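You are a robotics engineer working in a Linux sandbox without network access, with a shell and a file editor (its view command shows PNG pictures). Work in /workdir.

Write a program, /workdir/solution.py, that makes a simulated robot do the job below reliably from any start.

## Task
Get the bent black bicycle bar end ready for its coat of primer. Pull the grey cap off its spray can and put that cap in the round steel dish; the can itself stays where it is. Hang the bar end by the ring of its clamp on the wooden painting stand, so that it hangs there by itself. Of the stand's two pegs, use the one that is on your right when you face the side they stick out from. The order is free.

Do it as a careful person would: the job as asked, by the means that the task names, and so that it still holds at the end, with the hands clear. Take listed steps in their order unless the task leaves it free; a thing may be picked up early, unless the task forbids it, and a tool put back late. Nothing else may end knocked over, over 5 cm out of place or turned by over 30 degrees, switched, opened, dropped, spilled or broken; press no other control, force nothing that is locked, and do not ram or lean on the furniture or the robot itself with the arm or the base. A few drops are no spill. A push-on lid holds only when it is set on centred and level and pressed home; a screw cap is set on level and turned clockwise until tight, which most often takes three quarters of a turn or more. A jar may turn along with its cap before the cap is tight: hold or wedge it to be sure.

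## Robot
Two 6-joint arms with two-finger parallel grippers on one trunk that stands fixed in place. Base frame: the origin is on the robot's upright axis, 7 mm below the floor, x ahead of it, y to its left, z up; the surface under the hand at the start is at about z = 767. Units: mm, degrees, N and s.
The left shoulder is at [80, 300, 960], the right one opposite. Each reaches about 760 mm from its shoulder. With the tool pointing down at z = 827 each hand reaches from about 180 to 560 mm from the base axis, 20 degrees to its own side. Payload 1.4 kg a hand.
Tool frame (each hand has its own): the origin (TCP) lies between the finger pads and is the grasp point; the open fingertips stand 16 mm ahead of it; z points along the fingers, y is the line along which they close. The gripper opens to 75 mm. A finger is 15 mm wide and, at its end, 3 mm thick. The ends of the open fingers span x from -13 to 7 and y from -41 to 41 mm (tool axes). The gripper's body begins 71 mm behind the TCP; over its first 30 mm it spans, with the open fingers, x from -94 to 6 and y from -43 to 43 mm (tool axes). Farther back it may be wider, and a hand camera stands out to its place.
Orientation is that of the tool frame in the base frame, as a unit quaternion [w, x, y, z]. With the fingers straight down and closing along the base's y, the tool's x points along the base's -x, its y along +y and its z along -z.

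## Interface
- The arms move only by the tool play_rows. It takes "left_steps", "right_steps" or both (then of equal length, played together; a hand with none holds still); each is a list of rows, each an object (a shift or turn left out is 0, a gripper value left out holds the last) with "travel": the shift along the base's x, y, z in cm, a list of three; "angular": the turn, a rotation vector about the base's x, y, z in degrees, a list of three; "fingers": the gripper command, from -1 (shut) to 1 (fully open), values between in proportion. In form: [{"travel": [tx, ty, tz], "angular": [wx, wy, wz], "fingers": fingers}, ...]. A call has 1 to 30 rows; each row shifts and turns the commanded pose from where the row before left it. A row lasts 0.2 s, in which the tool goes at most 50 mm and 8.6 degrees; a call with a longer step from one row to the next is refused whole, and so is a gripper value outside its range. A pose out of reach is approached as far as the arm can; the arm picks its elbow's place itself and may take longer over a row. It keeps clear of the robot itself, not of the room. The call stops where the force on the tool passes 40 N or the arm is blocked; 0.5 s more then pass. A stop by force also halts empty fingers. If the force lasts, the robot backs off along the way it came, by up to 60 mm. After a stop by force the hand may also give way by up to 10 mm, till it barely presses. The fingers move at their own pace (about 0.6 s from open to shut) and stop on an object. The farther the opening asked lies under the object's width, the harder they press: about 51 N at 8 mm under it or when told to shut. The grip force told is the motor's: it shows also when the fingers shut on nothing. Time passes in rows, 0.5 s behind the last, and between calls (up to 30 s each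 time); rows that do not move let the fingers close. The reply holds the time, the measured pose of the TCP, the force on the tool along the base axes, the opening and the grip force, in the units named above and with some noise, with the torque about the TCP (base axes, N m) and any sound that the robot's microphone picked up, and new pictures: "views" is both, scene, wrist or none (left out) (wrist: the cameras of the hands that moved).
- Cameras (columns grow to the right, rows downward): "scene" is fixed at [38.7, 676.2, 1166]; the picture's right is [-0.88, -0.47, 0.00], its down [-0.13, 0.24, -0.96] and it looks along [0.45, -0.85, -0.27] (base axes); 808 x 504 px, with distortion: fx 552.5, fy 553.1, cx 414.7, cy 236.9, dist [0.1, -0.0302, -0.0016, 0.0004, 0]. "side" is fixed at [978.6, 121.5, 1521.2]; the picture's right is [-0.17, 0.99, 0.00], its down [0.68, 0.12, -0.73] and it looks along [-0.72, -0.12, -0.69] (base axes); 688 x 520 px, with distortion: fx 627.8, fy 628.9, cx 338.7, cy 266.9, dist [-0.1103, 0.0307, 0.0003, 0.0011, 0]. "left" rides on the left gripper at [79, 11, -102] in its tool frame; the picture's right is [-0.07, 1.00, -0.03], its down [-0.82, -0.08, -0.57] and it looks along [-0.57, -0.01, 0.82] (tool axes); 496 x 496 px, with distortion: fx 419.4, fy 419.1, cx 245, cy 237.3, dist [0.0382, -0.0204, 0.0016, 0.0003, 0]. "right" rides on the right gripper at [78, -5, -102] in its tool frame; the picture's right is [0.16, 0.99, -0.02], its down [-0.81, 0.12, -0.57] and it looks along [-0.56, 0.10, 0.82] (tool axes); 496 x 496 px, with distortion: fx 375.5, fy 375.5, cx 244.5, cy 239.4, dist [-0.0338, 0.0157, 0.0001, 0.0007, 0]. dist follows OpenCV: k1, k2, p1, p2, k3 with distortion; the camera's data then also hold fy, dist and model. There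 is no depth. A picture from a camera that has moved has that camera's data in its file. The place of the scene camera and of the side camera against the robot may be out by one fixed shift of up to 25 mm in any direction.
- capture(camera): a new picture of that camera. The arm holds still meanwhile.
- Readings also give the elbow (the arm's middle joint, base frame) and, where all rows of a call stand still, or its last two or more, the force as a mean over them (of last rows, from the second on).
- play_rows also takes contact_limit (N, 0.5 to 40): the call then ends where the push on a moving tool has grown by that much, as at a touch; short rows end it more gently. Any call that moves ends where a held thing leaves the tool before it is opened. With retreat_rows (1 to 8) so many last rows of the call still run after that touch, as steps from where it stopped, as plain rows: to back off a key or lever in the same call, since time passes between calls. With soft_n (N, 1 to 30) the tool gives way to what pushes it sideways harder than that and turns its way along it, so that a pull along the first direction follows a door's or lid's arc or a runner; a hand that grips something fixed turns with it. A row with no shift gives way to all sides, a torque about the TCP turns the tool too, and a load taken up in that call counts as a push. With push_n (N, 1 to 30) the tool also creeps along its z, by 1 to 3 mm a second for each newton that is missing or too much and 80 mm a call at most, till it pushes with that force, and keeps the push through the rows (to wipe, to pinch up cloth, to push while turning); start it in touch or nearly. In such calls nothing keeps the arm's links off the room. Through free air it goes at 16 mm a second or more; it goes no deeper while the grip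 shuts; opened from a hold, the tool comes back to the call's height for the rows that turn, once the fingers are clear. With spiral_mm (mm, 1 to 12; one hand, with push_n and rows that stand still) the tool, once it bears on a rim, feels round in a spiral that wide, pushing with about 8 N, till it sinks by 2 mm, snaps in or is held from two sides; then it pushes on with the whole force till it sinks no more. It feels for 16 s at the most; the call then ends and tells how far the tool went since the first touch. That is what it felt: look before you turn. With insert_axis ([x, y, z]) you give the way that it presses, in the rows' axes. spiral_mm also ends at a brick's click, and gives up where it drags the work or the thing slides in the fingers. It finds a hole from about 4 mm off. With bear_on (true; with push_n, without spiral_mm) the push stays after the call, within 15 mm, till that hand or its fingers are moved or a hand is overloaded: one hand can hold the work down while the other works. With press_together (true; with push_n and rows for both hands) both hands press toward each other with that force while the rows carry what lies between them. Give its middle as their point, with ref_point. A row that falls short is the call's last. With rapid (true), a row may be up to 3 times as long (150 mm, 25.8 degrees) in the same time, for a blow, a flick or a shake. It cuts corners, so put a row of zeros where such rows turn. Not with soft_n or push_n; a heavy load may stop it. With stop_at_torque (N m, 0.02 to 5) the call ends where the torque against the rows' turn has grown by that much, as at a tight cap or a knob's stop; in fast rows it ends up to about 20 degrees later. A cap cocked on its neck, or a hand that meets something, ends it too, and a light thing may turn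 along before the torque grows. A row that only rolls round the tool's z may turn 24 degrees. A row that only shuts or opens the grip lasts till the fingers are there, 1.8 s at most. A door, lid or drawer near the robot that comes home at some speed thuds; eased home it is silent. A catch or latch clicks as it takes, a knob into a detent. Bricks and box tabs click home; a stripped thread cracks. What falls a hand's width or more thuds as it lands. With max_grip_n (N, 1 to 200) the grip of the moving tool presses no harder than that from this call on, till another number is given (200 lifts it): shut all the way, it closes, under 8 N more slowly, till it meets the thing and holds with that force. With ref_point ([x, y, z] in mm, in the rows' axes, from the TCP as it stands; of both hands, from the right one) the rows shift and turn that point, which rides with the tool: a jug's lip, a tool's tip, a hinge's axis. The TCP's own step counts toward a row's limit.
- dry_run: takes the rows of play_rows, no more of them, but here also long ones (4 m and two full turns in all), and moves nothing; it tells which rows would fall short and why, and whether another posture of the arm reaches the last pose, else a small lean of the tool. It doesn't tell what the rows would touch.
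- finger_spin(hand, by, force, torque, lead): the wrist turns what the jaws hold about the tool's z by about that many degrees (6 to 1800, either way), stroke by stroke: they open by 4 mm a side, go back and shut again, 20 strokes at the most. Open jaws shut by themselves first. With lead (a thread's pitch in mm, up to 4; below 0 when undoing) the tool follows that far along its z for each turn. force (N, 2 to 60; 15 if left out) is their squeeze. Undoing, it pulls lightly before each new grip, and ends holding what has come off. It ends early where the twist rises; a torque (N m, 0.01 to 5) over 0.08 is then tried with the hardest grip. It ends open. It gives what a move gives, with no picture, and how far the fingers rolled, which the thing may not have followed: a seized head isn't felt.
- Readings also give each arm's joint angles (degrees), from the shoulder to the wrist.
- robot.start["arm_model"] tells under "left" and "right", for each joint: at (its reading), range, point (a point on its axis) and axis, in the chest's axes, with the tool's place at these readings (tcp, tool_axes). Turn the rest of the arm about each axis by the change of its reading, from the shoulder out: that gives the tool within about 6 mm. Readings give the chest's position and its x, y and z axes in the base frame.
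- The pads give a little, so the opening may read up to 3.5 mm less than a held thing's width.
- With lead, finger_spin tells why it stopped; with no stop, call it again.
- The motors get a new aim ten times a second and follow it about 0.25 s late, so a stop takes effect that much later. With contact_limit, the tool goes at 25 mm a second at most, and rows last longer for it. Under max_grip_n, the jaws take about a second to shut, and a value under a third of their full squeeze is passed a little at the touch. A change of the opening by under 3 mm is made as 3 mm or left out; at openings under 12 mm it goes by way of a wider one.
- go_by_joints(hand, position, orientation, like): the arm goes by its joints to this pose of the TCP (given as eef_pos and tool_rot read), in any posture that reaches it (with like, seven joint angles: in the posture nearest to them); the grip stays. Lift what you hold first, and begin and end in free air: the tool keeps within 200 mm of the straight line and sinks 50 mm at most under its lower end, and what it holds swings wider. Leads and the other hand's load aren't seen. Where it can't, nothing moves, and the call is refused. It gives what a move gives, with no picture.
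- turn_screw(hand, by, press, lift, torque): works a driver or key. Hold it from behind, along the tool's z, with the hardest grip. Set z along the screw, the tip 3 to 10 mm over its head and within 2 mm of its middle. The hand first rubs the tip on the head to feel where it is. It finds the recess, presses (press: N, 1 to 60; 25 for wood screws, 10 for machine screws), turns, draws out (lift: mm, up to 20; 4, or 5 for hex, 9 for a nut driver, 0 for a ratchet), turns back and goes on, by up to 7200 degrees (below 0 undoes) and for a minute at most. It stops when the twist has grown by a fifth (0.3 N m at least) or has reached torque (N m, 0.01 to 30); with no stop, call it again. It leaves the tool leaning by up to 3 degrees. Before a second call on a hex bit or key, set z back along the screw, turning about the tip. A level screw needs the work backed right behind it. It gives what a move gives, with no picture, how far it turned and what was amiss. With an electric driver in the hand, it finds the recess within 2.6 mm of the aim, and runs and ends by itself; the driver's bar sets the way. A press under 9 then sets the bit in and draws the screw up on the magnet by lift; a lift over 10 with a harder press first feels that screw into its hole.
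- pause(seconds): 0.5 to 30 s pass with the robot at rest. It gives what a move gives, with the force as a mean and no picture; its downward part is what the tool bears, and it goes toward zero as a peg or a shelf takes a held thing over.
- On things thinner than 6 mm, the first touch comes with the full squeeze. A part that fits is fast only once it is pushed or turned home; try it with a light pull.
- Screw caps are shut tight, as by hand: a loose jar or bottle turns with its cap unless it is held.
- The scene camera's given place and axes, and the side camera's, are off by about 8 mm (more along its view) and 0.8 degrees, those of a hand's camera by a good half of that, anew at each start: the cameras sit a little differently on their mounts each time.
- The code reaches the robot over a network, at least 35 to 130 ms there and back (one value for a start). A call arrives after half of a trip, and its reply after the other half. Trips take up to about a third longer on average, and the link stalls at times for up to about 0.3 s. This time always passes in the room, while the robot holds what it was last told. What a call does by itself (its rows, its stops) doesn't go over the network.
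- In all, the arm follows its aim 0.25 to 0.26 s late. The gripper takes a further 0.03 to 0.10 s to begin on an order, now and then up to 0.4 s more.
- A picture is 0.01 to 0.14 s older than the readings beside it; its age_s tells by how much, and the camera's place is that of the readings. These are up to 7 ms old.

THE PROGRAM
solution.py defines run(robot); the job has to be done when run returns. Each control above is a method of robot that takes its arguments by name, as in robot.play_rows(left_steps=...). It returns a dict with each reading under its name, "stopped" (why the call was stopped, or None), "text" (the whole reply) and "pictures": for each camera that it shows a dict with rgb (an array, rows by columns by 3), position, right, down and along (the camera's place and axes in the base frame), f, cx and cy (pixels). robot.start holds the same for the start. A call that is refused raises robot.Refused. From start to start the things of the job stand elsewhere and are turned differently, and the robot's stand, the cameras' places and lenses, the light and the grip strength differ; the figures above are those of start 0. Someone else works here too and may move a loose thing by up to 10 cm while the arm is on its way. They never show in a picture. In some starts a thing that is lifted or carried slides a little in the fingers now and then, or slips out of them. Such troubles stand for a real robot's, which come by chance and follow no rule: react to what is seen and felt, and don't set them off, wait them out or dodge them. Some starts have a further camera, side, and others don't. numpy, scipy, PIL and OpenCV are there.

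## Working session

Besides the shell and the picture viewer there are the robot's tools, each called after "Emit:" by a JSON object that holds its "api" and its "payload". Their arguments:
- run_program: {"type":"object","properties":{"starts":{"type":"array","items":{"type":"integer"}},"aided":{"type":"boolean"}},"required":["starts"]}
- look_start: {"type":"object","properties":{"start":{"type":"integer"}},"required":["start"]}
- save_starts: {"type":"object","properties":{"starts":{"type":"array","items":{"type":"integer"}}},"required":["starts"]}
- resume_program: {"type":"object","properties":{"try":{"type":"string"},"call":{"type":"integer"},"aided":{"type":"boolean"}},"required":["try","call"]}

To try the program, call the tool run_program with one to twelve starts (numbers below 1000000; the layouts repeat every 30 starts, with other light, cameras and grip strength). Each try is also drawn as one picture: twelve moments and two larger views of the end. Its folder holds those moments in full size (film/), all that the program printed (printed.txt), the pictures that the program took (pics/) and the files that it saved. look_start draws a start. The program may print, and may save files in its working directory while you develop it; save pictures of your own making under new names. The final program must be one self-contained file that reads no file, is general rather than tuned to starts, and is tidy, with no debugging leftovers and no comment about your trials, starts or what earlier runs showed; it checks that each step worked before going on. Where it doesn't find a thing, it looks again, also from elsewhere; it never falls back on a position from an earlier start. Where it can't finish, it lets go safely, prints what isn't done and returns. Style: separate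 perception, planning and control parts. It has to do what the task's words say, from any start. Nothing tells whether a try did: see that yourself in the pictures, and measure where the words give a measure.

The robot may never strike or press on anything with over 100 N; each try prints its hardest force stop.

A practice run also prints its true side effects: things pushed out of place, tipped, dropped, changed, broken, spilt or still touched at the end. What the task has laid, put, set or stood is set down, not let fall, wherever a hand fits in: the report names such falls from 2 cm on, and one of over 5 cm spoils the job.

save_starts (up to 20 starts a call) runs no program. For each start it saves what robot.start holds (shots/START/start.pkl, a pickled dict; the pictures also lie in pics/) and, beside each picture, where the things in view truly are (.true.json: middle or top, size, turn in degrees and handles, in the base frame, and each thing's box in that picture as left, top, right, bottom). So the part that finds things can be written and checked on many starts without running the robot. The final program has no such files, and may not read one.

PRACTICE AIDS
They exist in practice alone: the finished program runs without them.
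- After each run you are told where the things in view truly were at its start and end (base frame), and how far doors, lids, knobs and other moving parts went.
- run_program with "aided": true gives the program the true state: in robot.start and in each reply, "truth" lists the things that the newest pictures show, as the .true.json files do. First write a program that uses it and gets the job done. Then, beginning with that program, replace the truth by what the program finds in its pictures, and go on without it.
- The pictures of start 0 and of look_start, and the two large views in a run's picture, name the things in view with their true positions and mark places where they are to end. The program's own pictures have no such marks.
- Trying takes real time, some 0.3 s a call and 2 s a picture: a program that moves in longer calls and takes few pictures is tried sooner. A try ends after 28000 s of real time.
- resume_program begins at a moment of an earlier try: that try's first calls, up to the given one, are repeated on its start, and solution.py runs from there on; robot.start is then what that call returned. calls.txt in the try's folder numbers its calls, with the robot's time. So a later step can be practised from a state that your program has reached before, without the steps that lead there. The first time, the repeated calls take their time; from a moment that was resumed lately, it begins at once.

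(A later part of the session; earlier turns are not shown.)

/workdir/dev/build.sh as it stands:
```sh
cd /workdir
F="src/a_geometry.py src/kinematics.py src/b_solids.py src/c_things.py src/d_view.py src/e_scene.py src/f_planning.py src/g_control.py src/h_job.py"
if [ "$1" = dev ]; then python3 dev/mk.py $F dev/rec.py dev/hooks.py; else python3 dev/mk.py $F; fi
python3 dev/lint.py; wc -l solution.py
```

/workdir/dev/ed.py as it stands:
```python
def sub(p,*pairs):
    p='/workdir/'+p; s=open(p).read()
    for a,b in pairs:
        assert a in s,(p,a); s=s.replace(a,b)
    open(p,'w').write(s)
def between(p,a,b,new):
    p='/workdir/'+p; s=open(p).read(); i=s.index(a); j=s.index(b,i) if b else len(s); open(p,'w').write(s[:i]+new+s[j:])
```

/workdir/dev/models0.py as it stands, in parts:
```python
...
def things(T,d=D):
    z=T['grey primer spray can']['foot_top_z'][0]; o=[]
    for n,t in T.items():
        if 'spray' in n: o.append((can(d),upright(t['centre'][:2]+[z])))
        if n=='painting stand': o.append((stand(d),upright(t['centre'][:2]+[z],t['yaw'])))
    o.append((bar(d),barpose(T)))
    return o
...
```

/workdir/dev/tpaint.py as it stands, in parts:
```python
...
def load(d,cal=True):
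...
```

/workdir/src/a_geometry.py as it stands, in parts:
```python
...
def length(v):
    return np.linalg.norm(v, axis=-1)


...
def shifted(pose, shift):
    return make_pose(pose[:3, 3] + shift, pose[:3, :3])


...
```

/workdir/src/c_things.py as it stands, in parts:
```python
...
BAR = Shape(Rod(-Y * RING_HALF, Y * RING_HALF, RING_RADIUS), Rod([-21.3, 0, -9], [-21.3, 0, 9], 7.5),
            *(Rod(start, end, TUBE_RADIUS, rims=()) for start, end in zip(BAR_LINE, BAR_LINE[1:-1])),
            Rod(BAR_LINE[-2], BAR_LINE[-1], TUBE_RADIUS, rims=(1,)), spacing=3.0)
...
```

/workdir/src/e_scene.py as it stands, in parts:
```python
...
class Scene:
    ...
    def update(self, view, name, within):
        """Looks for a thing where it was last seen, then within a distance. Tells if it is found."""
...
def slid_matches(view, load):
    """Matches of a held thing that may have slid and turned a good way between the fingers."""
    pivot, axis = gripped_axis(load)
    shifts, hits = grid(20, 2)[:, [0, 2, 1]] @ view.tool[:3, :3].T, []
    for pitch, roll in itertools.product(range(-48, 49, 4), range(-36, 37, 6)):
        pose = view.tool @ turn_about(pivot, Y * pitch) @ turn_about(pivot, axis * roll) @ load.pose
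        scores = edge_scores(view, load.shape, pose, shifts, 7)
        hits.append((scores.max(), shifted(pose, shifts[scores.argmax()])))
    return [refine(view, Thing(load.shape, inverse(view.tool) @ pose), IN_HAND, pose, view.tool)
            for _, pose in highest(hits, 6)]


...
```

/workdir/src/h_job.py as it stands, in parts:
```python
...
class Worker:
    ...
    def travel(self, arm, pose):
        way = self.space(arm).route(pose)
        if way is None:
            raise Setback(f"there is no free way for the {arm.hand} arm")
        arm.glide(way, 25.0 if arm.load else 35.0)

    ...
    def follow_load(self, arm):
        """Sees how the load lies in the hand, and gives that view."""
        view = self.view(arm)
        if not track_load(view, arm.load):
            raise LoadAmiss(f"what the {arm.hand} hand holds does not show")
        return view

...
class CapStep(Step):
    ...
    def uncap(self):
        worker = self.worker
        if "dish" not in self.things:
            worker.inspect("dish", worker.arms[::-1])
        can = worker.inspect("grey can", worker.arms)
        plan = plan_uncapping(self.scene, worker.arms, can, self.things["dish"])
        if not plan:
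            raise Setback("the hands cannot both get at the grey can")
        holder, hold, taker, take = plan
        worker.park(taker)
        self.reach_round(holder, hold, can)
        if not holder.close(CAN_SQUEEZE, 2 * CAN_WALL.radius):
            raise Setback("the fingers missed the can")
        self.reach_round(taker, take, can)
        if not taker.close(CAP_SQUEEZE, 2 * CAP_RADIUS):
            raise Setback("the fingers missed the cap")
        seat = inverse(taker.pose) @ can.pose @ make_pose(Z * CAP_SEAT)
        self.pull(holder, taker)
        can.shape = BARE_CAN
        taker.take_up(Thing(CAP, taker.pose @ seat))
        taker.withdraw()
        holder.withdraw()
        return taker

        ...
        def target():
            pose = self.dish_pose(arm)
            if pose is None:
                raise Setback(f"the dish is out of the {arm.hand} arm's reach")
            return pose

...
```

```bash
cd /workdir/dev && python3 sm.py 017; for s in 121 122 123 125 126 128; do grep " load " ../runs/017_start$s/log.txt | grep -o "z[-0-9.]* v" | tr -d 'zv\n'; echo; done; cat ../runs/017_*/log.txt | grep settle | awk '{print $3}' | sort | uniq -c | tr '\n' ' '; sed -n '/PLAN bar/,$p' ../runs/017_start125/log.txt | sed 's/  */ /g' | cut -c1-150
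```

```text
121 | hold l | #78 pop@12.5 
   #85 load 0.83/0.64 [1.4 0. -0.9] [0.4 6.7 -0.5] z2.2 v26 | bar r x74 [0 28] | move r [-2.5 -4.2 -15.7] | H 30 20 8 34 | R2[-6 -41  -2] | R2[0 -21   1] | R2[-2 -3  1] | R2[0 35  1] 
   #174 see l bar end True 0.76/1.00 [703.4 52.5 1000.4] d [15. -0.4 -3.6] tilt 89.7 v57 | END #175 194
122 | hold l | #59 pop@9.5 | bar l x140 [0 14] via [455  75] | bar r x141 [16 13] | move r [-3.3 -2.9 -13.3] | H 80 30 0 45 | R2[-2 -41  -4] | R2[0 -18   0] | R2[-1 -2  0] | R2[0 44  1] | END #174 79
123 | hold l | #65 pop@15.5 
   #72 load 0.81/0.66 [-0. 0.4 3.4] [-19.6 11.3 -22.8] z6.2 v16 | bar l x138 [-16  13] | H 20 10 0 45 | R2[-4 -40  -3] | R2[-1 -19   0] | R2[-1 -2  1] | R2[0 46  0] | END #151 72
125 | hold r | #56 pop@11.0 
   #67 see l dish False 0.45/0.38 [314.5 -196.9 752.7] d [0. 0. 0.] tilt 0.3 v20 
   #69 see r dish True 0.76/0.79 [311. -180.5 752.4] d [-2.8 16. -0.3] tilt 0.8 v21 | move l [1.7 -2.9 11.5] | bar l x140 [0 28] | H 60 30 0 54 | R2[-5 -42  -3] | R2[1 -19   0] | R2[0 -2  0] | R2[0 54  0] 
   #145 see r bar end True 0.84/0.97 [627. -28.5 998.6] d [10.2 -16.5 -3.9] tilt 89.2 v48 | END #146 75
126 | hold l | #56 pop@12.5 | bar l x140 [0 14] via [455  75] | bar r x74 [0 28] | move r [-3.8 -3.2 -13.8] | H 60 20 0 45 | R2[-5 -44   0] | R2[0 -23  -2] | R2[0 -3  1] | R2[0 47  1] | END #178 88
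128 | hold r | #56 pop@11.0 | bar l x74 [-16  13] | H 10 10 0 45 | R2[-7 -44  -1] | R2[-1 -20   0] | R2[-1 -3  1] | R2[1 46  1] | END #147 73
2.2 2.1 2.4 1.6 4.2 3.8 3.7 3.7 3.7 3.7 
4.6 4.5 4.5 4.5 5.6 5.7 10.9 10.8 10.9 10.9 10.9 10.6 
6.2 5.0 4.7 4.8 9.7 9.8 9.8 10.1 9.8 10.2 
5.6 5.9 5.7 5.8 6.9 6.8 6.7 6.8 6.7 8.2 
6.6 6.6 6.5 6.5 5.9 5.7 4.4 4.4 4.5 4.5 4.4 4.3 
3.5 3.4 1.9 1.9 7.6 7.4 7.6 8.2 8.2 8.1 
     49 1      17 2      15 3       4 4       1 5       2 6 PLAN bar left [140. -41.2 5.8] lean,tilt [ 0. 28.] via None
 settle l 1 [-1.5 0.6 -1.2]
#90 see l bar end True 0.71/0.91 [522.7 252.2 768.7] d [-1.5 0.4 2.2] tilt 2.3 v27
 settle l 1 [ 0.4 -0.9 1.2]
#93 see l bar end True 0.71/0.82 [524.1 248.9 768.1] d [ 1.4 -3.8 -1.5] tilt 2.7 v28
 settle l 1 [-0.2 0.1 -0.2]
 move l [0.3 0. 1.8]
 move l [ 0.3 -0.5 6. ]
#99 CLOSE l 21.2 [380.4 273.6 769.5]
#101 load 0.78/0.66 [ 2.6 -0.6 -2.1] [-1.3 1.8 0.8] z6.9 v29
#104 load 0.79/0.66 [ 0. -0.1 -0.1] [ 0.1 -0. 0. ] z6.8 v30
PLAN 60 30 0 54 [array([279.9, 194.2, 84.7]), array([170.5, 211.2, -48. ])]
 settle l 2 [-0.3 -0.3 -1.2]
#111 load 0.80/0.66 [-0. -0.1 0.1] [0.1 0. 0. ] z6.7 v31
#111 REL 2 ring [ -4.9 -41.8 -3.4] dload [-1.9 0.9 1.4] [ 0. -1. -0.6] dpeg [-2. -3. 3.5] v32 0.75/0.66 0.71/0.47 v33 0.77/0.81 0.79/0.32 v34 0.86/0.6
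 settle l 2 [ 0.4 -0.6 -0.1]
 settle l 2 [ 0.2 -0.3 0.1]
#119 load 0.79/0.66 [ 1.8 -1. -1.3] [0. 1. 0.6] z6.8 v35
#119 REL 2 ring [ 0.7 -18.7 -0.4] dload [-1.3 0.6 0.9] [-0.1 -0.6 -0.4] dpeg [-0.5 1.2 0.3] v36 0.76/0.65 0.69/0.51 v37 0.87/0.70 0.80/0.18 v38 0.75/0
 move l [0.2 0.5 0.9]
 move l [-1. -0.8 -0.5]
#125 load 0.79/0.66 [ 1.3 -0.6 -1. ] [0.1 0.6 0.4] z6.7 v39
#125 REL 2 ring [-0.4 -1.9 0.2] dload [-2. 1.1 1.6] [ 0.2 -1.2 -0.7] dpeg [-0.3 -1. -0.5] v40 0.75/0.66 0.70/0.53 v41 0.77/0.71 0.83/0.29 v42 0.88/0.6
 move l [0.2 1.3 0.9]
 move l [ 0. -1. -0.]
#131 load 0.73/0.60 [-0.1 -0. 0.4] [ 0.8 -0.5 -0.3] z8.2 v43
#131 REL 2 ring [ 0.3 54.5 -0.3] dload [-0. 0. -0.] [ 0.1 -0.1 -0.1] dpeg [ 0.4 -0.6 0.4] v44 0.73/0.60 0.62/0.44 v45 0.85/0.29 0.85/0.15 v46 0.88/0.2
 move l [0.1 1. 1.7]
#143 see r stand True 0.70/0.56 [678.6 28.3 751.2] d [ 1.6 0. -3.5] tilt 0.2 v47
#145 see r bar end True 0.84/0.97 [627. -28.5 998.6] d [ 10.2 -16.5 -3.9] tilt 89.2 v48
END #146 75
```

View /workdir/runs/017_start125/film.png

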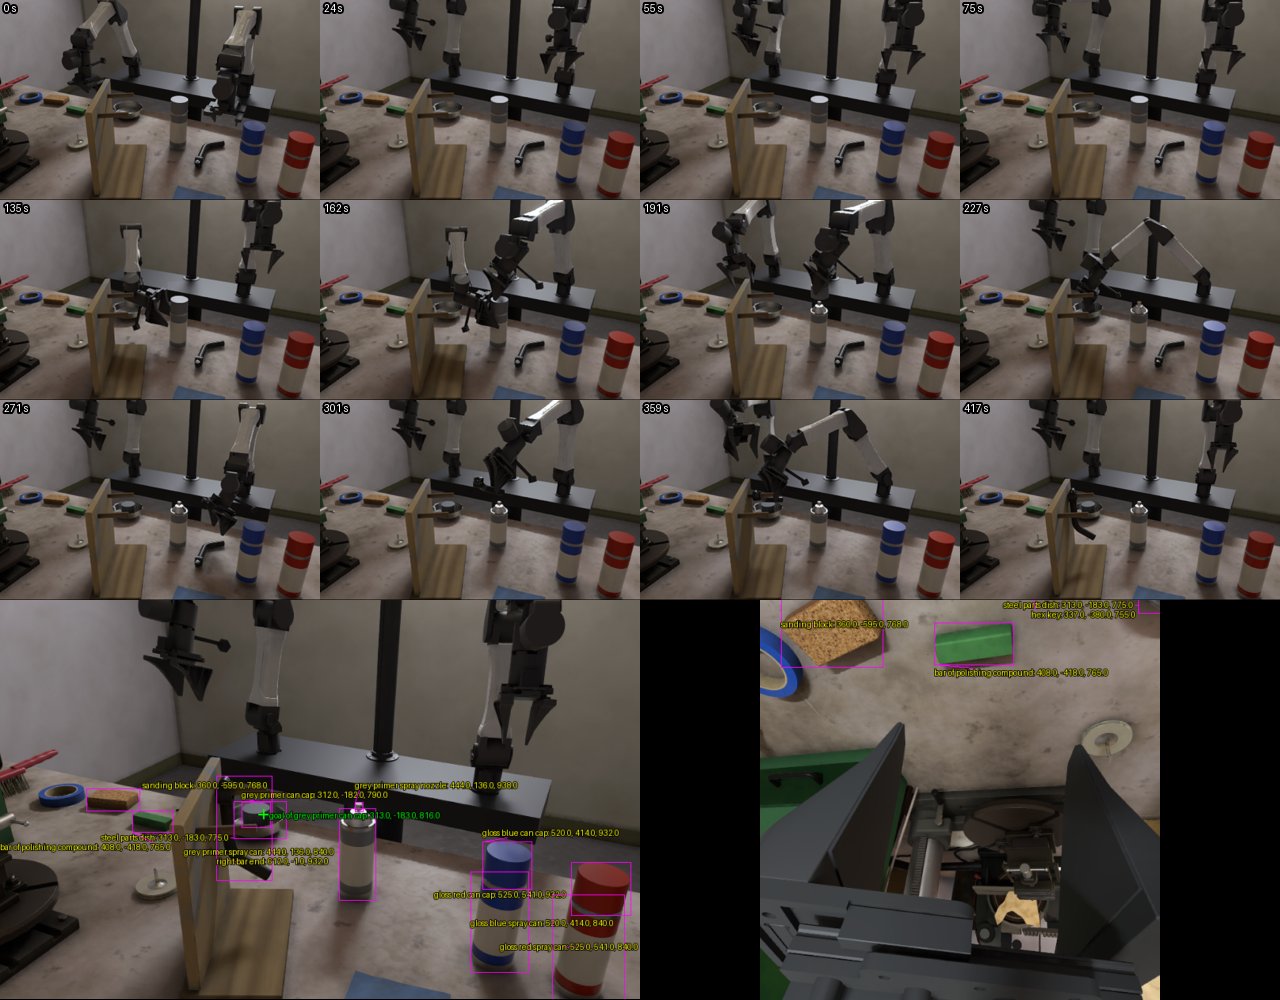

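```bash
cd /workdir/dev && python3 - <<'E'
from ed import *
sub('src/e_scene.py',('range(-48, 49, 4), range(-36, 37, 6)):','range(-48, 49, 4), range(-36, 37, 6) if load.shape is BAR else [0]):'))
sub('src/h_job.py',('''        worker = self.worker
        for height in (110, 60):
            worker.travel(arm, shifted(target(), Z * height))
            if not self.scene.update(worker.follow_load(arm), "dish", within=130):
''','''        worker, dish = self.worker, self.things["dish"]
        for height in (110, 60):
            before = dish.middle
            worker.travel(arm, shifted(target(), Z * height))
            if not self.scene.update(worker.follow_load(arm), "dish", within=130) or length(dish.middle - before) > 9:
'''))
E
cd .. && sh dev/build.sh dev; grep "elect\|slow" runs/017_start121/log.txt | tr '\n' ';'
```

```text
2118 solution.py
 elect blue can 3 0.83; elect bar end 4 0.82; elect grey can 6 1.48; elect stand 4 0.60; elect dish 5 0.77;   slow survey 67; elect blue can 5 1.28; elect bar end 7 1.42; elect grey can 10 2.42; elect stand 7 1.08; elect dish 10 2.44;   slow survey 111;
```

Emit:
{"api": "run_program", "payload": {"starts": [124,130,131,132,133,134,135,136,137,138]}}

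```text
start 124: the program ran to its end; ended at 577 s after 214 calls; force stops 0; side effects: none; picture: runs/018_start124/film.png
truly, at the start (base frame, mm): grey primer spray can middle [478.0, -42.0, 843.0], turned 70.0 degrees; grey primer can cap middle [478.0, -42.0, 934.0], turned 70.0 degrees; steel parts dish middle [394.0, -269.0, 775.0], turned 5.0 degrees; right bar end middle [498.0, 260.0, 770.0], turned 173.0 degrees; right dowel top [638.0, -47.0, 1016.0], turned -165.0 degrees; bar of polishing compound middle [389.0, -435.0, 768.0], turned -94.0 degrees; polishing mop middle [541.0, -255.0, 778.0], turned -33.0 degrees; gloss blue spray can middle [583.0, 381.0, 843.0], turned -108.0 degrees; gloss blue can cap middle [583.0, 381.0, 934.0], turned -108.0 degrees; hex key middle [305.0, -428.0, 758.0], turned -80.0 degrees; pinch bolt middle [584.0, 220.0, 776.0], turned 173.0 degrees; gloss red spray can middle [585.0, 503.0, 843.0], turned -38.0 degrees; gloss red can cap middle [585.0, 503.0, 934.0], turned -38.0 degrees; sanding block middle [367.0, -620.0, 770.0], turned -129.0 degrees; blue rag middle [765.0, 259.0, 756.0], its own corners [[687.0, 330.0, 756.0], [693.0, 181.0, 756.0], [842.0, 188.0, 756.0], [836.0, 336.0, 756.0]], 100% lying open; painting stand middle [706.0, -28.0, 900.0], turned -165.0 degrees
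truly, at the end (base frame, mm): grey primer spray can middle [479.0, -43.0, 843.0], turned 70.0 degrees; grey primer can cap middle [396.0, -270.0, 791.0], turned 43.0 degrees; steel parts dish middle [394.0, -269.0, 775.0], turned 5.0 degrees; right bar end middle [634.0, -31.0, 935.0], turned 82.0 degrees; right dowel top [638.0, -47.0, 1016.0], turned -165.0 degrees; hex key middle [305.0, -428.0, 758.0], turned -80.0 degrees; bar of polishing compound middle [389.0, -435.0, 768.0], turned -94.0 degrees; gloss blue can cap middle [583.0, 381.0, 934.0], turned -108.0 degrees; gloss red can cap middle [585.0, 503.0, 934.0], turned -38.0 degrees; gloss blue spray can middle [583.0, 381.0, 843.0], turned -108.0 degrees; sanding block middle [367.0, -620.0, 770.0], turned -129.0 degrees; gloss red spray can middle [585.0, 503.0, 843.0], turned -38.0 degrees; grey primer spray nozzle middle [479.0, -43.0, 940.0], slid to -0.0 (shut 0.0, open 3.0); polishing mop middle [541.0, -255.0, 778.0], turned -33.0 degrees
truly, parts that move: table vice screw turns from -634 (shut) to 2336 (open) degrees: 0 at the start, 0 to 0 on the way, 0 at the end; grey primer spray nozzle slides from 0 (shut) to 3 (open) mm: -0 at the start, -0 to -0 on the way, -0 at the end; table vice jaw slides from -7 (shut) to 26 (open) mm: 0 at the start, 0 to 0 on the way, 0 at the end
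Setback in hanging the bar end on the right peg: ring and peg do not show.
Setback in hanging the bar end on the right peg: the bar end has slid to the fingertips.
The job is done.

start 130: the program ran to its end; ended at 630 s after 224 calls; force stops 0; side effects: none; picture: runs/018_start130/film.png
truly, at the start (base frame, mm): grey primer spray can middle [415.0, -66.0, 842.0], turned 157.0 degrees; grey primer can cap middle [415.0, -66.0, 934.0], turned 157.0 degrees; steel parts dish middle [338.0, -256.0, 777.0], turned -78.0 degrees; right bar end middle [484.0, 177.0, 769.0], turned 170.0 degrees; right dowel top [621.0, -135.0, 1015.0], turned -159.0 degrees; polishing mop middle [481.0, -373.0, 778.0], turned -142.0 degrees; gloss blue spray can middle [577.0, 308.0, 842.0], turned -121.0 degrees; gloss blue can cap middle [577.0, 308.0, 934.0], turned -121.0 degrees; gloss red spray can middle [587.0, 423.0, 842.0], turned -56.0 degrees; gloss red can cap middle [587.0, 423.0, 934.0], turned -56.0 degrees; hex key middle [268.0, -471.0, 757.0], turned -130.0 degrees; pinch bolt middle [568.0, 133.0, 775.0], turned 170.0 degrees; painting stand middle [686.0, -110.0, 900.0], turned -159.0 degrees; sanding block middle [297.0, -677.0, 770.0], turned -133.0 degrees; blue rag middle [768.0, 164.0, 756.0], its own corners [[692.0, 238.0, 756.0], [694.0, 89.0, 756.0], [843.0, 91.0, 756.0], [842.0, 239.0, 756.0]], 100% lying open; table vice screw middle [776.0, -510.0, 946.0], turned to 0.0 degrees (shut -634.0, open 2336.0)
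truly, at the end (base frame, mm): grey primer spray can middle [416.0, -64.0, 842.0], turned 161.0 degrees; grey primer can cap middle [340.0, -251.0, 792.0], turned 163.0 degrees; steel parts dish middle [338.0, -256.0, 777.0], turned -78.0 degrees; right bar end middle [615.0, -118.0, 935.0], turned 65.0 degrees; right dowel top [621.0, -135.0, 1015.0], turned -159.0 degrees; hex key middle [268.0, -471.0, 757.0], turned -130.0 degrees; gloss blue can cap middle [577.0, 308.0, 934.0], turned -121.0 degrees; gloss red can cap middle [587.0, 423.0, 934.0], turned -56.0 degrees; bar of polishing compound middle [350.0, -514.0, 767.0], turned -95.0 degrees; grey primer spray nozzle middle [416.0, -64.0, 940.0], slid to -0.0 (shut 0.0, open 3.0); polishing mop middle [481.0, -373.0, 778.0], turned -142.0 degrees; gloss blue spray can middle [577.0, 308.0, 842.0], turned -121.0 degrees; gloss red spray can middle [587.0, 423.0, 842.0], turned -56.0 degrees; pinch bolt middle [623.0, -147.0, 1024.0], turned 65.0 degrees; sanding block middle [297.0, -677.0, 770.0], turned -133.0 degrees
truly, parts that move: table vice screw turns from -634 (shut) to 2336 (open) degrees: 0 at the start, 0 to 0 on the way, 0 at the end; grey primer spray nozzle slides from 0 (shut) to 3 (open) mm: -0 at the start, -0 to -0 on the way, -0 at the end; table vice jaw slides from -7 (shut) to 26 (open) mm: 0 at the start, 0 to 0 on the way, 0 at the end
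Setback in hanging the bar end on the right peg: the bar end has slid to the fingertips.
Setback in hanging the bar end on the right peg: the bar end has slid to the fingertips.
The job is done.

start 131: the program ran to its end; ended at 401 s after 145 calls; force stops 0; side effects: none; picture: runs/018_start131/film.png
truly, at the start (base frame, mm): grey primer spray can middle [391.0, -39.0, 851.0], turned 134.0 degrees; grey primer can cap middle [391.0, -39.0, 942.0], turned 134.0 degrees; steel parts dish middle [388.0, -205.0, 783.0], turned -1.0 degrees; right bar end middle [454.0, 318.0, 778.0], turned -174.0 degrees; right dowel top [630.0, 24.0, 1024.0], turned -155.0 degrees; bar of polishing compound middle [459.0, -394.0, 776.0], turned -84.0 degrees; hex key middle [376.0, -389.0, 766.0], turned -75.0 degrees; pinch bolt middle [546.0, 299.0, 784.0], turned -174.0 degrees; gloss blue spray can middle [536.0, 472.0, 851.0], turned -137.0 degrees; gloss blue can cap middle [536.0, 472.0, 942.0], turned -137.0 degrees; sanding block middle [433.0, -532.0, 778.0], turned -124.0 degrees; polishing mop middle [606.0, -149.0, 787.0], turned -103.0 degrees; gloss red spray can middle [516.0, 565.0, 851.0], turned -44.0 degrees; gloss red can cap middle [516.0, 565.0, 942.0], turned -44.0 degrees; blue rag middle [734.0, 359.0, 764.0], its own corners [[646.0, 419.0, 764.0], [674.0, 272.0, 764.0], [821.0, 301.0, 764.0], [793.0, 446.0, 764.0]], 100% lying open; masking tape middle [443.0, -692.0, 775.0], turned -105.0 degrees
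truly, at the end (base frame, mm): grey primer spray can middle [391.0, -39.0, 851.0], turned 135.0 degrees; grey primer can cap middle [388.0, -206.0, 799.0], turned 65.0 degrees; steel parts dish middle [388.0, -205.0, 783.0], turned -1.0 degrees; right bar end middle [623.0, 44.0, 944.0], turned 87.0 degrees; right dowel top [630.0, 24.0, 1024.0], turned -155.0 degrees; gloss blue can cap middle [536.0, 472.0, 942.0], turned -137.0 degrees; hex key middle [376.0, -389.0, 766.0], turned -75.0 degrees; gloss red can cap middle [516.0, 565.0, 942.0], turned -44.0 degrees; bar of polishing compound middle [459.0, -394.0, 776.0], turned -84.0 degrees; gloss blue spray can middle [536.0, 472.0, 851.0], turned -137.0 degrees; sanding block middle [433.0, -532.0, 778.0], turned -124.0 degrees; grey primer spray nozzle middle [391.0, -39.0, 949.0], slid to -0.0 (shut 0.0, open 3.0); gloss red spray can middle [516.0, 565.0, 851.0], turned -44.0 degrees
truly, parts that move: grey primer spray nozzle slides from 0 (shut) to 3 (open) mm: -0 at the start, -0 to -0 on the way, -0 at the end; table vice screw turns from -634 (shut) to 2336 (open) degrees: 0 at the start, 0 to 0 on the way, 0 at the end; table vice jaw slides from -7 (shut) to 26 (open) mm: 0 at the start, 0 to 0 on the way, 0 at the end
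The job is done.

start 132: the program ran to its end; ended at 411 s after 155 calls; force stops 0; side effects: none; picture: runs/018_start132/film.png
truly, at the start (base frame, mm): grey primer spray can middle [463.0, -75.0, 853.0], turned -167.0 degrees; grey primer can cap middle [463.0, -75.0, 944.0], turned -167.0 degrees; steel parts dish middle [456.0, -228.0, 785.0], turned 162.0 degrees; right bar end middle [538.0, 207.0, 780.0], turned -174.0 degrees; right dowel top [734.0, -58.0, 1026.0], turned -159.0 degrees; hex key middle [452.0, -482.0, 768.0], turned -76.0 degrees; gloss blue spray can middle [623.0, 367.0, 853.0], turned -35.0 degrees; gloss blue can cap middle [623.0, 367.0, 944.0], turned -35.0 degrees; bar of polishing compound middle [536.0, -507.0, 778.0], turned -83.0 degrees; gloss red spray can middle [596.0, 482.0, 853.0], turned -121.0 degrees; pinch bolt middle [631.0, 189.0, 786.0], turned -174.0 degrees; gloss red can cap middle [596.0, 482.0, 944.0], turned -121.0 degrees; polishing mop middle [706.0, -285.0, 789.0], turned -119.0 degrees; sanding block middle [612.0, -640.0, 781.0], turned -102.0 degrees; blue rag middle [822.0, 250.0, 766.0], its own corners [[734.0, 309.0, 766.0], [763.0, 163.0, 766.0], [909.0, 192.0, 766.0], [881.0, 337.0, 766.0]], 100% lying open
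truly, at the end (base frame, mm): grey primer spray can middle [463.0, -74.0, 853.0], turned -166.0 degrees; grey primer can cap middle [459.0, -230.0, 801.0], turned 115.0 degrees; steel parts dish middle [456.0, -228.0, 785.0], turned 162.0 degrees; right bar end middle [729.0, -39.0, 946.0], turned 74.0 degrees; right dowel top [734.0, -58.0, 1026.0], turned -159.0 degrees; gloss red can cap middle [596.0, 482.0, 944.0], turned -121.0 degrees; hex key middle [452.0, -482.0, 768.0], turned -76.0 degrees; gloss blue can cap middle [623.0, 367.0, 944.0], turned -35.0 degrees; grey primer spray nozzle middle [463.0, -74.0, 951.0], slid to -0.0 (shut 0.0, open 3.0); gloss red spray can middle [596.0, 482.0, 853.0], turned -121.0 degrees; gloss blue spray can middle [623.0, 367.0, 853.0], turned -35.0 degrees; bar of polishing compound middle [536.0, -507.0, 778.0], turned -83.0 degrees
truly, parts that move: grey primer spray nozzle slides from 0 (shut) to 3 (open) mm: -0 at the start, -0 to -0 on the way, -0 at the end; table vice screw turns from -634 (shut) to 2336 (open) degrees: 0 at the start, 0 to 0 on the way, 0 at the end
The job is done.

start 133: the program ran to its end; ended at 558 s after 207 calls; force stops 0; side effects: none; picture: runs/018_start133/film.png
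truly, at the start (base frame, mm): grey primer spray can middle [454.0, -1.0, 842.0], turned -126.0 degrees; grey primer can cap middle [454.0, -1.0, 933.0], turned -126.0 degrees; steel parts dish middle [441.0, -188.0, 774.0], turned -114.0 degrees; right bar end middle [533.0, 204.0, 769.0], turned 179.0 degrees; right dowel top [703.0, -104.0, 1015.0], turned -156.0 degrees; bar of polishing compound middle [463.0, -496.0, 767.0], turned -95.0 degrees; gloss blue spray can middle [627.0, 359.0, 842.0], turned -88.0 degrees; gloss blue can cap middle [627.0, 359.0, 933.0], turned -88.0 degrees; pinch bolt middle [622.0, 174.0, 775.0], turned 179.0 degrees; hex key middle [332.0, -525.0, 757.0], turned -122.0 degrees; gloss red spray can middle [624.0, 455.0, 842.0], turned -57.0 degrees; gloss red can cap middle [624.0, 455.0, 933.0], turned -57.0 degrees; polishing mop middle [674.0, -321.0, 778.0], turned -92.0 degrees; sanding block middle [481.0, -672.0, 770.0], turned -95.0 degrees; painting stand middle [767.0, -75.0, 900.0], turned -156.0 degrees
truly, at the end (base frame, mm): grey primer spray can middle [453.0, -1.0, 842.0], turned -125.0 degrees; grey primer can cap middle [442.0, -189.0, 790.0], turned -159.0 degrees; steel parts dish middle [441.0, -188.0, 774.0], turned -114.0 degrees; right bar end middle [701.0, -96.0, 934.0], turned 87.0 degrees; right dowel top [703.0, -104.0, 1015.0], turned -156.0 degrees; hex key middle [332.0, -525.0, 757.0], turned -122.0 degrees; gloss blue can cap middle [627.0, 359.0, 933.0], turned -88.0 degrees; bar of polishing compound middle [463.0, -496.0, 767.0], turned -95.0 degrees; gloss red can cap middle [624.0, 455.0, 933.0], turned -57.0 degrees; gloss blue spray can middle [627.0, 359.0, 842.0], turned -88.0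 degrees; gloss red spray can middle [624.0, 455.0, 842.0], turned -57.0 degrees; grey primer spray nozzle middle [453.0, -1.0, 940.0], slid to -0.0 (shut 0.0, open 3.0)
truly, parts that move: grey primer spray nozzle slides from 0 (shut) to 3 (open) mm: -0 at the start, -0 to -0 on the way, -0 at the end; table vice screw turns from -634 (shut) to 2336 (open) degrees: 0 at the start, 0 to 0 on the way, 0 at the end; table vice jaw slides from -7 (shut) to 26 (open) mm: 0 at the start, 0 to 0 on the way, 0 at the end
Setback in hanging the bar end on the right peg: the left hand lost what it held.
The job is done.

start 134: the program ran to its end; ended at 405 s after 147 calls; force stops 0; side effects: none; picture: runs/018_start134/film.png
truly, at the start (base frame, mm): grey primer spray can middle [429.0, -70.0, 852.0], turned -178.0 degrees; grey primer can cap middle [429.0, -70.0, 943.0], turned -178.0 degrees; steel parts dish middle [529.0, -213.0, 784.0], turned -138.0 degrees; right bar end middle [551.0, 201.0, 779.0], turned -176.0 degrees; right dowel top [741.0, -76.0, 1025.0], turned -159.0 degrees; gloss blue spray can middle [619.0, 362.0, 852.0], turned -139.0 degrees; gloss blue can cap middle [619.0, 362.0, 943.0], turned -139.0 degrees; gloss red spray can middle [594.0, 459.0, 852.0], turned -133.0 degrees; gloss red can cap middle [594.0, 459.0, 943.0], turned -133.0 degrees; hex key middle [483.0, -530.0, 767.0], turned -101.0 degrees; bar of polishing compound middle [554.0, -508.0, 777.0], turned -89.0 degrees; pinch bolt middle [643.0, 179.0, 785.0], turned -176.0 degrees; polishing mop middle [704.0, -271.0, 788.0], turned -133.0 degrees; sanding block middle [579.0, -683.0, 780.0], turned -38.0 degrees; blue rag middle [826.0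, 247.0, 765.0], its own corners [[737.0, 305.0, 765.0], [768.0, 159.0, 765.0], [914.0, 190.0, 765.0], [884.0, 334.0, 765.0]], 100% lying open
truly, at the end (base frame, mm): grey primer spray can middle [429.0, -71.0, 852.0], turned -178.0 degrees; grey primer can cap middle [532.0, -213.0, 800.0], turned 105.0 degrees; steel parts dish middle [529.0, -213.0, 784.0], turned -138.0 degrees; right bar end middle [736.0, -58.0, 945.0], turned 67.0 degrees; right dowel top [741.0, -76.0, 1025.0], turned -159.0 degrees; gloss red can cap middle [594.0, 459.0, 943.0], turned -133.0 degrees; grey primer spray nozzle middle [429.0, -71.0, 950.0], slid to -0.0 (shut 0.0, open 3.0); gloss blue can cap middle [619.0, 362.0, 943.0], turned -139.0 degrees; hex key middle [483.0, -530.0, 767.0], turned -101.0 degrees; gloss red spray can middle [594.0, 459.0, 852.0], turned -133.0 degrees; gloss blue spray can middle [619.0, 362.0, 852.0], turned -139.0 degrees; bar of polishing compound middle [554.0, -508.0, 777.0], turned -89.0 degrees
truly, parts that move: grey primer spray nozzle slides from 0 (shut) to 3 (open) mm: -0 at the start, -0 to -0 on the way, -0 at the end
The job is done.

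start 135: the program ran to its end; ended at 492 s after 172 calls; force stops 0; side effects: none; picture: runs/018_start135/film.png
truly, at the start (base frame, mm): grey primer spray can middle [547.0, -17.0, 841.0], turned 144.0 degrees; grey primer can cap middle [547.0, -17.0, 933.0], turned 144.0 degrees; steel parts dish middle [419.0, -271.0, 775.0], turned -179.0 degrees; right bar end middle [577.0, 208.0, 768.0], turned -179.0 degrees; right dowel top [690.0, -111.0, 1014.0], turned -164.0 degrees; hex key middle [373.0, -457.0, 756.0], turned -122.0 degrees; bar of polishing compound middle [463.0, -484.0, 766.0], turned -90.0 degrees; gloss blue spray can middle [660.0, 337.0, 841.0], turned -55.0 degrees; gloss blue can cap middle [660.0, 337.0, 933.0], turned -55.0 degrees; gloss red spray can middle [653.0, 450.0, 841.0], turned -138.0 degrees; gloss red can cap middle [653.0, 450.0, 933.0], turned -138.0 degrees; polishing mop middle [677.0, -337.0, 777.0], turned -114.0 degrees; pinch bolt middle [668.0, 181.0, 775.0], turned -179.0 degrees; sanding block middle [463.0, -661.0, 769.0], turned -88.0 degrees; painting stand middle [757.0, -91.0, 899.0], turned -164.0 degrees
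truly, at the end (base frame, mm): grey primer spray can middle [547.0, -16.0, 841.0], turned 147.0 degrees; grey primer can cap middle [422.0, -267.0, 791.0], turned 82.0 degrees; steel parts dish middle [419.0, -271.0, 775.0], turned -179.0 degrees; right bar end middle [688.0, -98.0, 934.0], turned 60.0 degrees; right dowel top [690.0, -111.0, 1014.0], turned -164.0 degrees; hex key middle [373.0, -457.0, 756.0], turned -122.0 degrees; bar of polishing compound middle [463.0, -484.0, 766.0], turned -90.0 degrees; gloss blue can cap middle [660.0, 337.0, 933.0], turned -55.0 degrees; gloss red can cap middle [653.0, 450.0, 933.0], turned -138.0 degrees; gloss blue spray can middle [660.0, 337.0, 841.0], turned -55.0 degrees; gloss red spray can middle [653.0, 450.0, 841.0], turned -138.0 degrees
truly, parts that move: grey primer spray nozzle slides from 0 (shut) to 3 (open) mm: -0 at the start, -0 to -0 on the way, -0 at the end; table vice screw turns from -634 (shut) to 2336 (open) degrees: 0 at the start, 0 to 0 on the way, 0 at the end
The job is done.

start 136: the program ran to its end; ended at 763 s after 202 calls; force stops 0; side effects: none; picture: runs/018_start136/film.png
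truly, at the start (base frame, mm): grey primer spray can middle [413.0, 15.0, 847.0], turned -27.0 degrees; grey primer can cap middle [413.0, 15.0, 938.0], turned -27.0 degrees; steel parts dish middle [344.0, -147.0, 782.0], turned -124.0 degrees; right bar end middle [477.0, 224.0, 774.0], turned -176.0 degrees; right dowel top [634.0, -48.0, 1020.0], turned -152.0 degrees; gloss blue spray can middle [529.0, 368.0, 847.0], turned -83.0 degrees; gloss blue can cap middle [529.0, 368.0, 938.0], turned -83.0 degrees; polishing mop middle [518.0, -308.0, 783.0], turned -81.0 degrees; bar of polishing compound middle [427.0, -461.0, 772.0], turned -89.0 degrees; hex key middle [321.0, -457.0, 762.0], turned 92.0 degrees; pinch bolt middle [569.0, 202.0, 780.0], turned -176.0 degrees; gloss red spray can middle [546.0, 492.0, 847.0], turned -53.0 degrees; gloss red can cap middle [546.0, 492.0, 938.0], turned -53.0 degrees; sanding block middle [496.0, -629.0, 775.0], turned -29.0 degrees; blue rag middle [739.0, 263.0, 760.0], its own corners [[654.0, 327.0, 760.0], [675.0, 179.0, 760.0], [823.0, 200.0, 760.0], [802.0, 347.0, 760.0]], 100% lying open; painting stand middle [696.0, -16.0, 905.0], turned -152.0 degrees
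truly, at the end (base frame, mm): grey primer spray can middle [454.0, -4.0, 847.0], turned -25.0 degrees; grey primer can cap middle [465.0, -5.0, 940.0], turned -4.0 degrees; steel parts dish middle [344.0, -147.0, 782.0], turned -124.0 degrees; right bar end middle [477.0, 224.0, 774.0], turned -176.0 degrees; right dowel top [634.0, -48.0, 1020.0], turned -152.0 degrees; gloss blue can cap middle [529.0, 368.0, 938.0], turned -83.0 degrees; hex key middle [321.0, -457.0, 762.0], turned 92.0 degrees; gloss red can cap middle [546.0, 492.0, 938.0], turned -53.0 degrees; bar of polishing compound middle [427.0, -461.0, 772.0], turned -89.0 degrees; gloss blue spray can middle [529.0, 368.0, 847.0], turned -83.0 degrees; gloss red spray can middle [546.0, 492.0, 847.0], turned -53.0 degrees; polishing mop middle [518.0, -308.0, 783.0], turned -81.0 degrees; pinch bolt middle [569.0, 202.0, 780.0], turned -176.0 degrees; sanding block middle [496.0, -629.0, 775.0], turned -29.0 degrees
Setback in putting the grey cap in the dish: the right arm did not finish a move: stopped in row 2 (right hand): the held thing left the tool; the commanded pose is now the measured one.
Setback in putting the grey cap in the dish: something holds the left hand back.
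Setback in putting the grey cap in the dish: something holds the left hand back.
Setback in putting the grey cap in the dish: something holds the left hand back.
Setback in putting the grey cap in the dish: something holds the left hand back.
Setback in putting the grey cap in the dish: something holds the left hand back.
Setback in hanging the bar end on the right peg: something holds the left hand back.
Setback in hanging the bar end on the right peg: something holds the left hand back.
Setback in hanging the bar end on the right peg: something holds the left hand back.
Setback in hanging the bar end on the right peg: something holds the left hand back.
Setback in hanging the bar end on the right peg: something holds the left hand back.
Setback in hanging the bar end on the right peg: something holds the left hand back.
Not done: putting the grey cap in the dish; hanging the bar end on the right peg.

start 137: the program ran to its end; ended at 425 s after 153 calls; force stops 0; side effects: none; picture: runs/018_start137/film.png
truly, at the start (base frame, mm): grey primer spray can middle [461.0, -34.0, 850.0], turned 37.0 degrees; grey primer can cap middle [461.0, -34.0, 941.0], turned 37.0 degrees; steel parts dish middle [449.0, -240.0, 783.0], turned 61.0 degrees; right bar end middle [515.0, 251.0, 776.0], turned 174.0 degrees; right dowel top [671.0, -61.0, 1022.0], turned -157.0 degrees; polishing mop middle [563.0, -328.0, 785.0], turned -121.0 degrees; bar of polishing compound middle [451.0, -467.0, 775.0], turned -90.0 degrees; gloss blue spray can middle [594.0, 379.0, 850.0], turned -33.0 degrees; gloss blue can cap middle [594.0, 379.0, 941.0], turned -33.0 degrees; hex key middle [355.0, -497.0, 765.0], turned -73.0 degrees; pinch bolt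 middle [602.0, 213.0, 783.0], turned 174.0 degrees; gloss red spray can middle [596.0, 507.0, 850.0], turned -67.0 degrees; gloss red can cap middle [596.0, 507.0, 941.0], turned -67.0 degrees; sanding block middle [508.0, -587.0, 777.0], turned -121.0 degrees; blue rag middle [790.0, 264.0, 763.0], its own corners [[708.0, 330.0, 763.0], [724.0, 182.0, 763.0], [872.0, 198.0, 763.0], [856.0, 345.0, 763.0]], 100% lying open; painting stand middle [736.0, -33.0, 907.0], turned -157.0 degrees
truly, at the end (base frame, mm): grey primer spray can middle [463.0, -34.0, 850.0], turned 37.0 degrees; grey primer can cap middle [452.0, -240.0, 799.0], turned -35.0 degrees; steel parts dish middle [449.0, -240.0, 783.0], turned 61.0 degrees; right bar end middle [674.0, -64.0, 941.0], turned 74.0 degrees; right dowel top [671.0, -61.0, 1022.0], turned -157.0 degrees; hex key middle [355.0, -497.0, 765.0], turned -73.0 degrees; gloss blue can cap middle [594.0, 379.0, 941.0], turned -33.0 degrees; bar of polishing compound middle [451.0, -467.0, 775.0], turned -90.0 degrees; gloss red can cap middle [596.0, 507.0, 941.0], turned -67.0 degrees; gloss blue spray can middle [594.0, 379.0, 850.0], turned -33.0 degrees; grey primer spray nozzle middle [463.0, -34.0, 947.0], slid to -0.0 (shut 0.0, open 3.0); gloss red spray can middle [596.0, 507.0, 850.0], turned -67.0 degrees; polishing mop middle [563.0, -328.0, 785.0], turned -121.0 degrees; sanding block middle [508.0, -587.0, 777.0], turned -121.0 degrees
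truly, parts that move: grey primer spray nozzle slides from 0 (shut) to 3 (open) mm: -0 at the start, -0 to -0 on the way, -0 at the end; table vice screw turns from -634 (shut) to 2336 (open) degrees: 0 at the start, 0 to 0 on the way, 0 at the end; drill table slides from 0 (shut) to 200 (open) mm: -0 at the start, -0 to -0 on the way, -0 at the end; table vice jaw slides from -7 (shut) to 26 (open) mm: 0 at the start, 0 to 0 on the way, 0 at the end
The job is done.

start 138: the program ran to its end; ended at 425 s after 153 calls; force stops 0; side effects: none; picture: runs/018_start138/film.png
truly, at the start (base frame, mm): grey primer spray can middle [435.0, 96.0, 848.0], turned -26.0 degrees; grey primer can cap middle [435.0, 96.0, 940.0], turned -26.0 degrees; steel parts dish middle [376.0, -188.0, 782.0], turned -146.0 degrees; right bar end middle [529.0, 261.0, 775.0], turned 176.0 degrees; right dowel top [679.0, -37.0, 1021.0], turned -160.0 degrees; bar of polishing compound middle [437.0, -420.0, 773.0], turned -98.0 degrees; hex key middle [305.0, -415.0, 763.0], turned 81.0 degrees; polishing mop middle [563.0, -228.0, 784.0], turned -68.0 degrees; gloss blue spray can middle [595.0, 412.0, 848.0], turned -136.0 degrees; gloss blue can cap middle [595.0, 412.0, 940.0], turned -136.0 degrees; pinch bolt middle [617.0, 227.0, 782.0], turned 176.0 degrees; sanding block middle [393.0, -577.0, 776.0], turned -52.0 degrees; gloss red spray can middle [616.0, 514.0, 848.0], turned -151.0 degrees; gloss red can cap middle [616.0, 514.0, 940.0], turned -151.0 degrees; blue rag middle [799.0, 277.0, 762.0], its own corners [[720.0, 347.0, 762.0], [729.0, 198.0, 762.0], [878.0, 207.0, 762.0], [869.0, 355.0, 762.0]], 100% lying open; painting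 stand middle [745.0, -13.0, 906.0], turned -160.0 degrees
truly, at the end (base frame, mm): grey primer spray can middle [435.0, 96.0, 848.0], turned -26.0 degrees; grey primer can cap middle [377.0, -192.0, 797.0], turned -9.0 degrees; steel parts dish middle [376.0, -188.0, 782.0], turned -146.0 degrees; right bar end middle [674.0, -17.0, 941.0], turned 63.0 degrees; right dowel top [679.0, -37.0, 1021.0], turned -160.0 degrees; hex key middle [305.0, -415.0, 763.0], turned 81.0 degrees; bar of polishing compound middle [437.0, -420.0, 773.0], turned -98.0 degrees; grey primer spray nozzle middle [435.0, 96.0, 946.0], slid to -0.0 (shut 0.0, open 3.0); gloss blue can cap middle [595.0, 412.0, 940.0], turned -136.0 degrees; sanding block middle [393.0, -577.0, 776.0], turned -52.0 degrees; gloss red can cap middle [616.0, 514.0, 940.0], turned -151.0 degrees; gloss blue spray can middle [595.0, 412.0, 848.0], turned -136.0 degrees; gloss red spray can middle [616.0, 514.0, 848.0], turned -151.0 degrees; polishing mop middle [563.0, -228.0, 784.0], turned -68.0 degrees
truly, parts that move: table vice screw turns from -634 (shut) to 2336 (open) degrees: 0 at the start, 0 to 0 on the way, 0 at the end; grey primer spray nozzle slides from 0 (shut) to 3 (open) mm: -0 at the start, -0 to -0 on the way, -0 at the end; table vice jaw slides from -7 (shut) to 26 (open) mm: 0 at the start, 0 to 0 on the way, 0 at the end
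The job is done.
```

```bash
cd /workdir/dev && python3 sm.py 018
```

```text
124 | hold l | #67 pop@18.5 | bar l x74 [-16   0] | H 40 40 8 34 | R2[7 -44   5] 
   #133 load 0.54/0.60 [20.6 3.1 56.7] [24.8 32.4 -6.8] z22.8 v34 | R0[-26   1 -51] 
   #133 SETBACK ring and peg do not show 
   #139 SETBACK the bar end has slid to the fingertips 
   #142 load 0.54/0.59 [1.8 0.2 -0.8] [1. 1. -0.7] z21.6 v39 | bar l x74 [-16   0] 
   #170 load 0.67/0.38 [-1.7 0.2 5.1] [0.6 1.9 -0.3] z8.4 v44 | H 40 40 8 34 | R2[5 -44   6] 
   #191 load 0.58/0.35 [3.7 -4.2 -9.6] [-0.4 -3.6 2.7] z5.0 v50 | R2[-1 -20   1] 
   #197 load 0.59/0.34 [2.2 -3.8 -6.1] [-0. -2.8 2.4] z6.3 v54 | R2[-2 -2  0] 
   #203 load 0.53/0.35 [0.9 1.3 7.3] [0. 3.6 -0.6] z11.5 v58 | R2[-7 32 -2] 
   #213 see r bar end True 0.85/0.97 [641.4 -60.6 1001.3] d [4. -18.1 -2.2] tilt 87.3 v63 | END #214 102
130 | hold l | #59 pop@12.5 | bar l x140 [0 14] via [425  75] | bar r x74 [0 28] 
   #131 load 0.56/0.67 [19.1 1.8 27.6] [7.5 16.2 -6.6] z17.6 v33 
   #131 SETBACK the bar end has slid to the fingertips 
   #133 load 0.47/0.80 [-38.2 1.8 2.1] [-11.8 -22. 8. ] z33.1 v34 
   #133 SETBACK a pose is out of the right arm's reach 
   #133 SETBACK a pose is out of the right arm's reach 
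   #138 SETBACK the bar end has slid to the fingertips 
   #141 load 0.52/0.69 [39.1 -2.2 -3.1] [12.1 22.1 -7.6] z17.6 v36 | bar r x74 [0 28] | move r [-3.1 -4.8 -11.8] | H 50 20 0 45 | R2[-5 -44  -3] | R2[-1 -20   0] | R2[-1 -3  0] | R2[0 46  2] | END #224 105
131 | hold l | #56 pop@14.0 | bar l x48 [-16  13] | H 10 10 0 45 | R2[-2 -40   0] | R2[-2 -21   1] | R2[0 -19  -1] | R2[0 -2  2] | R2[-1 45  1] | END #145 82
132 | hold l | #62 pop@12.5 | bar l x138 [-16  27] | H 10 10 8 45 | R2[-4 -40  -3] | R2[1 -20   1] | R2[1 -2  2] | R2[-1 45  2] | END #155 76
133 | hold l | #57 pop@14.0 | bar l x140 [0 14] via [485 135] | move l [-4.2 1.2 -11.1] 
   #99 SETBACK the left hand lost what it held 
   #106 see l bar end True 0.79/0.75 [576.6 154. 768.4] d [7.9 22.5 -67.7] tilt 2.6 v30 | bar l x140 [0 14] via [485 135] 
   #128 load 0.78/0.54 [1.3 -0.2 5.7] [0.2 2.6 0. ] z6.0 v34 | bar r x141 [16  0] | H 50 20 0 54 | R2[-2 -40  -5] 
   #175 load 0.75/0.49 [2.8 -0.9 9.8] [0.8 4.8 0.2] z8.9 v44 | R2[-7 -25  -6] | R2[0 -17   1] | R2[0 -6  4] | R2[1 55  0] | END #207 89
134 | hold l | #63 pop@12.5 | bar l x138 [-16  27] | H 20 20 8 45 | R2[0 -44  -2] | R2[-2 -21   0] | R2[0 -2  0] | R2[-1 46 -1] | END #147 76
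135 | hold l | #56 pop@9.5 
   #69 load 0.53/0.60 [-0.1 0.2 -0.4] [0.7 -0.4 -0.7] z2.7 v21 | bar l x140 [0 28] via [485 -105] 
   #97 load 0.69/0.73 [10.5 -2. 12.2] [2.4 6.4 -0.7] z8.8 v28 | move l [2.7 -2.6 12.2] | bar r x141 [16 13] | H 80 30 0 45 | R2[-4 -41  -1] | R2[0 -19   1] | R2[0 -2  0] | R2[1 44  0] | END #172 98
136 | hold l 
   #58 SETBACK the right arm did not finish a move: stopped in row 2 (right hand): the held thing left the tool; the commanded pose is now the measured one | move l [34.3 -15.7 57. ] 
   #66 see l grey can False 0.14/0.43 [414. 18.8 761.6] d [0. 0. 0.] tilt 0.3 v16 
   #68 see l grey can False 0.16/0.48 [414. 18.8 761.6] d [0. 0. 0.] tilt 0.3 v17 
   #72 see r grey can True 0.57/0.94 [453.9 -2.5 762.4] d [39.3 -21.4 0.8] tilt 0.3 v18 | hold l | move l [30.8 -6.9 53.3] 
   #76 SETBACK something holds the left hand back 
   #79 see l grey can False 0.22/0.43 [453.9 -2.5 762.4] d [0. 0. 0.] tilt 0.3 v19 
   #81 see l grey can False 0.22/0.32 [453.9 -2.5 762.4] d [0. 0. 0.] tilt 0.3 v20 
   #85 see r grey can True 0.55/0.87 [453.6 -4.6 762. ] d [0.3 -1.4 -0.4] tilt 0.2 v21 | hold r | move l [29.5 -16.7 63.3] 
   #105 SETBACK something holds the left hand back 
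   #109 see l grey can False 0.11/0.31 [453. -4.1 758.7] d [0. 0. 0.] tilt 0.1 v24 
   #111 see l grey can False 0.13/0.29 [453. -4.1 758.7] d [0. 0. 0.] tilt 0.1 v25 | hold l | move l [30.2 -7.2 53.9] 
   #119 SETBACK something holds the left hand back 
   #122 see l grey can False 0.14/0.42 [455.7 -3. 763. ] d [0. 0. 0.] tilt 0.6 v27 
   #124 see l grey can False 0.12/0.31 [455.7 -3. 763. ] d [0. 0. 0.] tilt 0.6 v28 
   #128 see r grey can True 0.56/0.85 [454.2 -3.8 762.5] d [0.1 0.5 -0.5] tilt 0.3 v29 | hold r | move l [28.3 -17.5 61.3] 
   #144 SETBACK something holds the left hand back 
   #148 see l grey can False 0.13/0.31 [453.4 -3.3 758.6] d [0. 0. 0.] tilt 0.2 v32 
   #150 see l grey can False 0.17/0.27 [453.4 -3.3 758.6] d [0. 0. 0.] tilt 0.2 v33 | hold l | move l [28.4 -6.4 51.7] 
   #158 SETBACK something holds the left hand back | bar l x140 [0 14] via [425 105] | move l [22. -7.7 46.9] 
   #166 SETBACK something holds the left hand back | bar l x48 [0 14] via [455 135] | move l [21.1 -6.3 42.5] 
   #173 SETBACK something holds the left hand back | bar l x48 [0 14] via [455 135] | move l [24.8 -7.5 42.4] 
   #180 SETBACK something holds the left hand back | bar l x48 [0 14] via [455 135] | move l [25.6 -7.7 42.4] 
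   #187 SETBACK something holds the left hand back | bar l x48 [0 14] via [455 135] | move l [27.5 -8.8 44.5] 
   #194 SETBACK something holds the left hand back | bar l x48 [0 14] via [455 135] | move l [24.8 -7.6 44.1] 
   #201 SETBACK something holds the left hand back | END #202 148
137 | hold l | #59 pop@12.5 | bar l x140 [0 40] | H 70 60 0 34 | R2[-5 -40  -4] | R2[-1 -20   1] | R2[-1 -2  0] | R2[0 35  0] 
   #146 see r bar end False 0.15/0.97 [670.8 -57.6 1014.4] d [0. 0. 0.] tilt 89.9 v47 
   #148 see r bar end False 0.13/0.97 [670.8 -57.6 1014.4] d [0. 0. 0.] tilt 89.9 v48 
   #152 see l bar end True 0.66/0.98 [672.4 -82.4 1014.1] d [4.3 -27.3 -0.9] tilt 89.1 v49 | END #153 90
138 | hold r | #60 pop@11.0 | bar l x74 [-16  13] | H 20 10 0 45 | R2[-2 -41  -2] | R2[-1 -21   1] | R2[1 -2  0] | R2[0 45  0] | END #153 77
```

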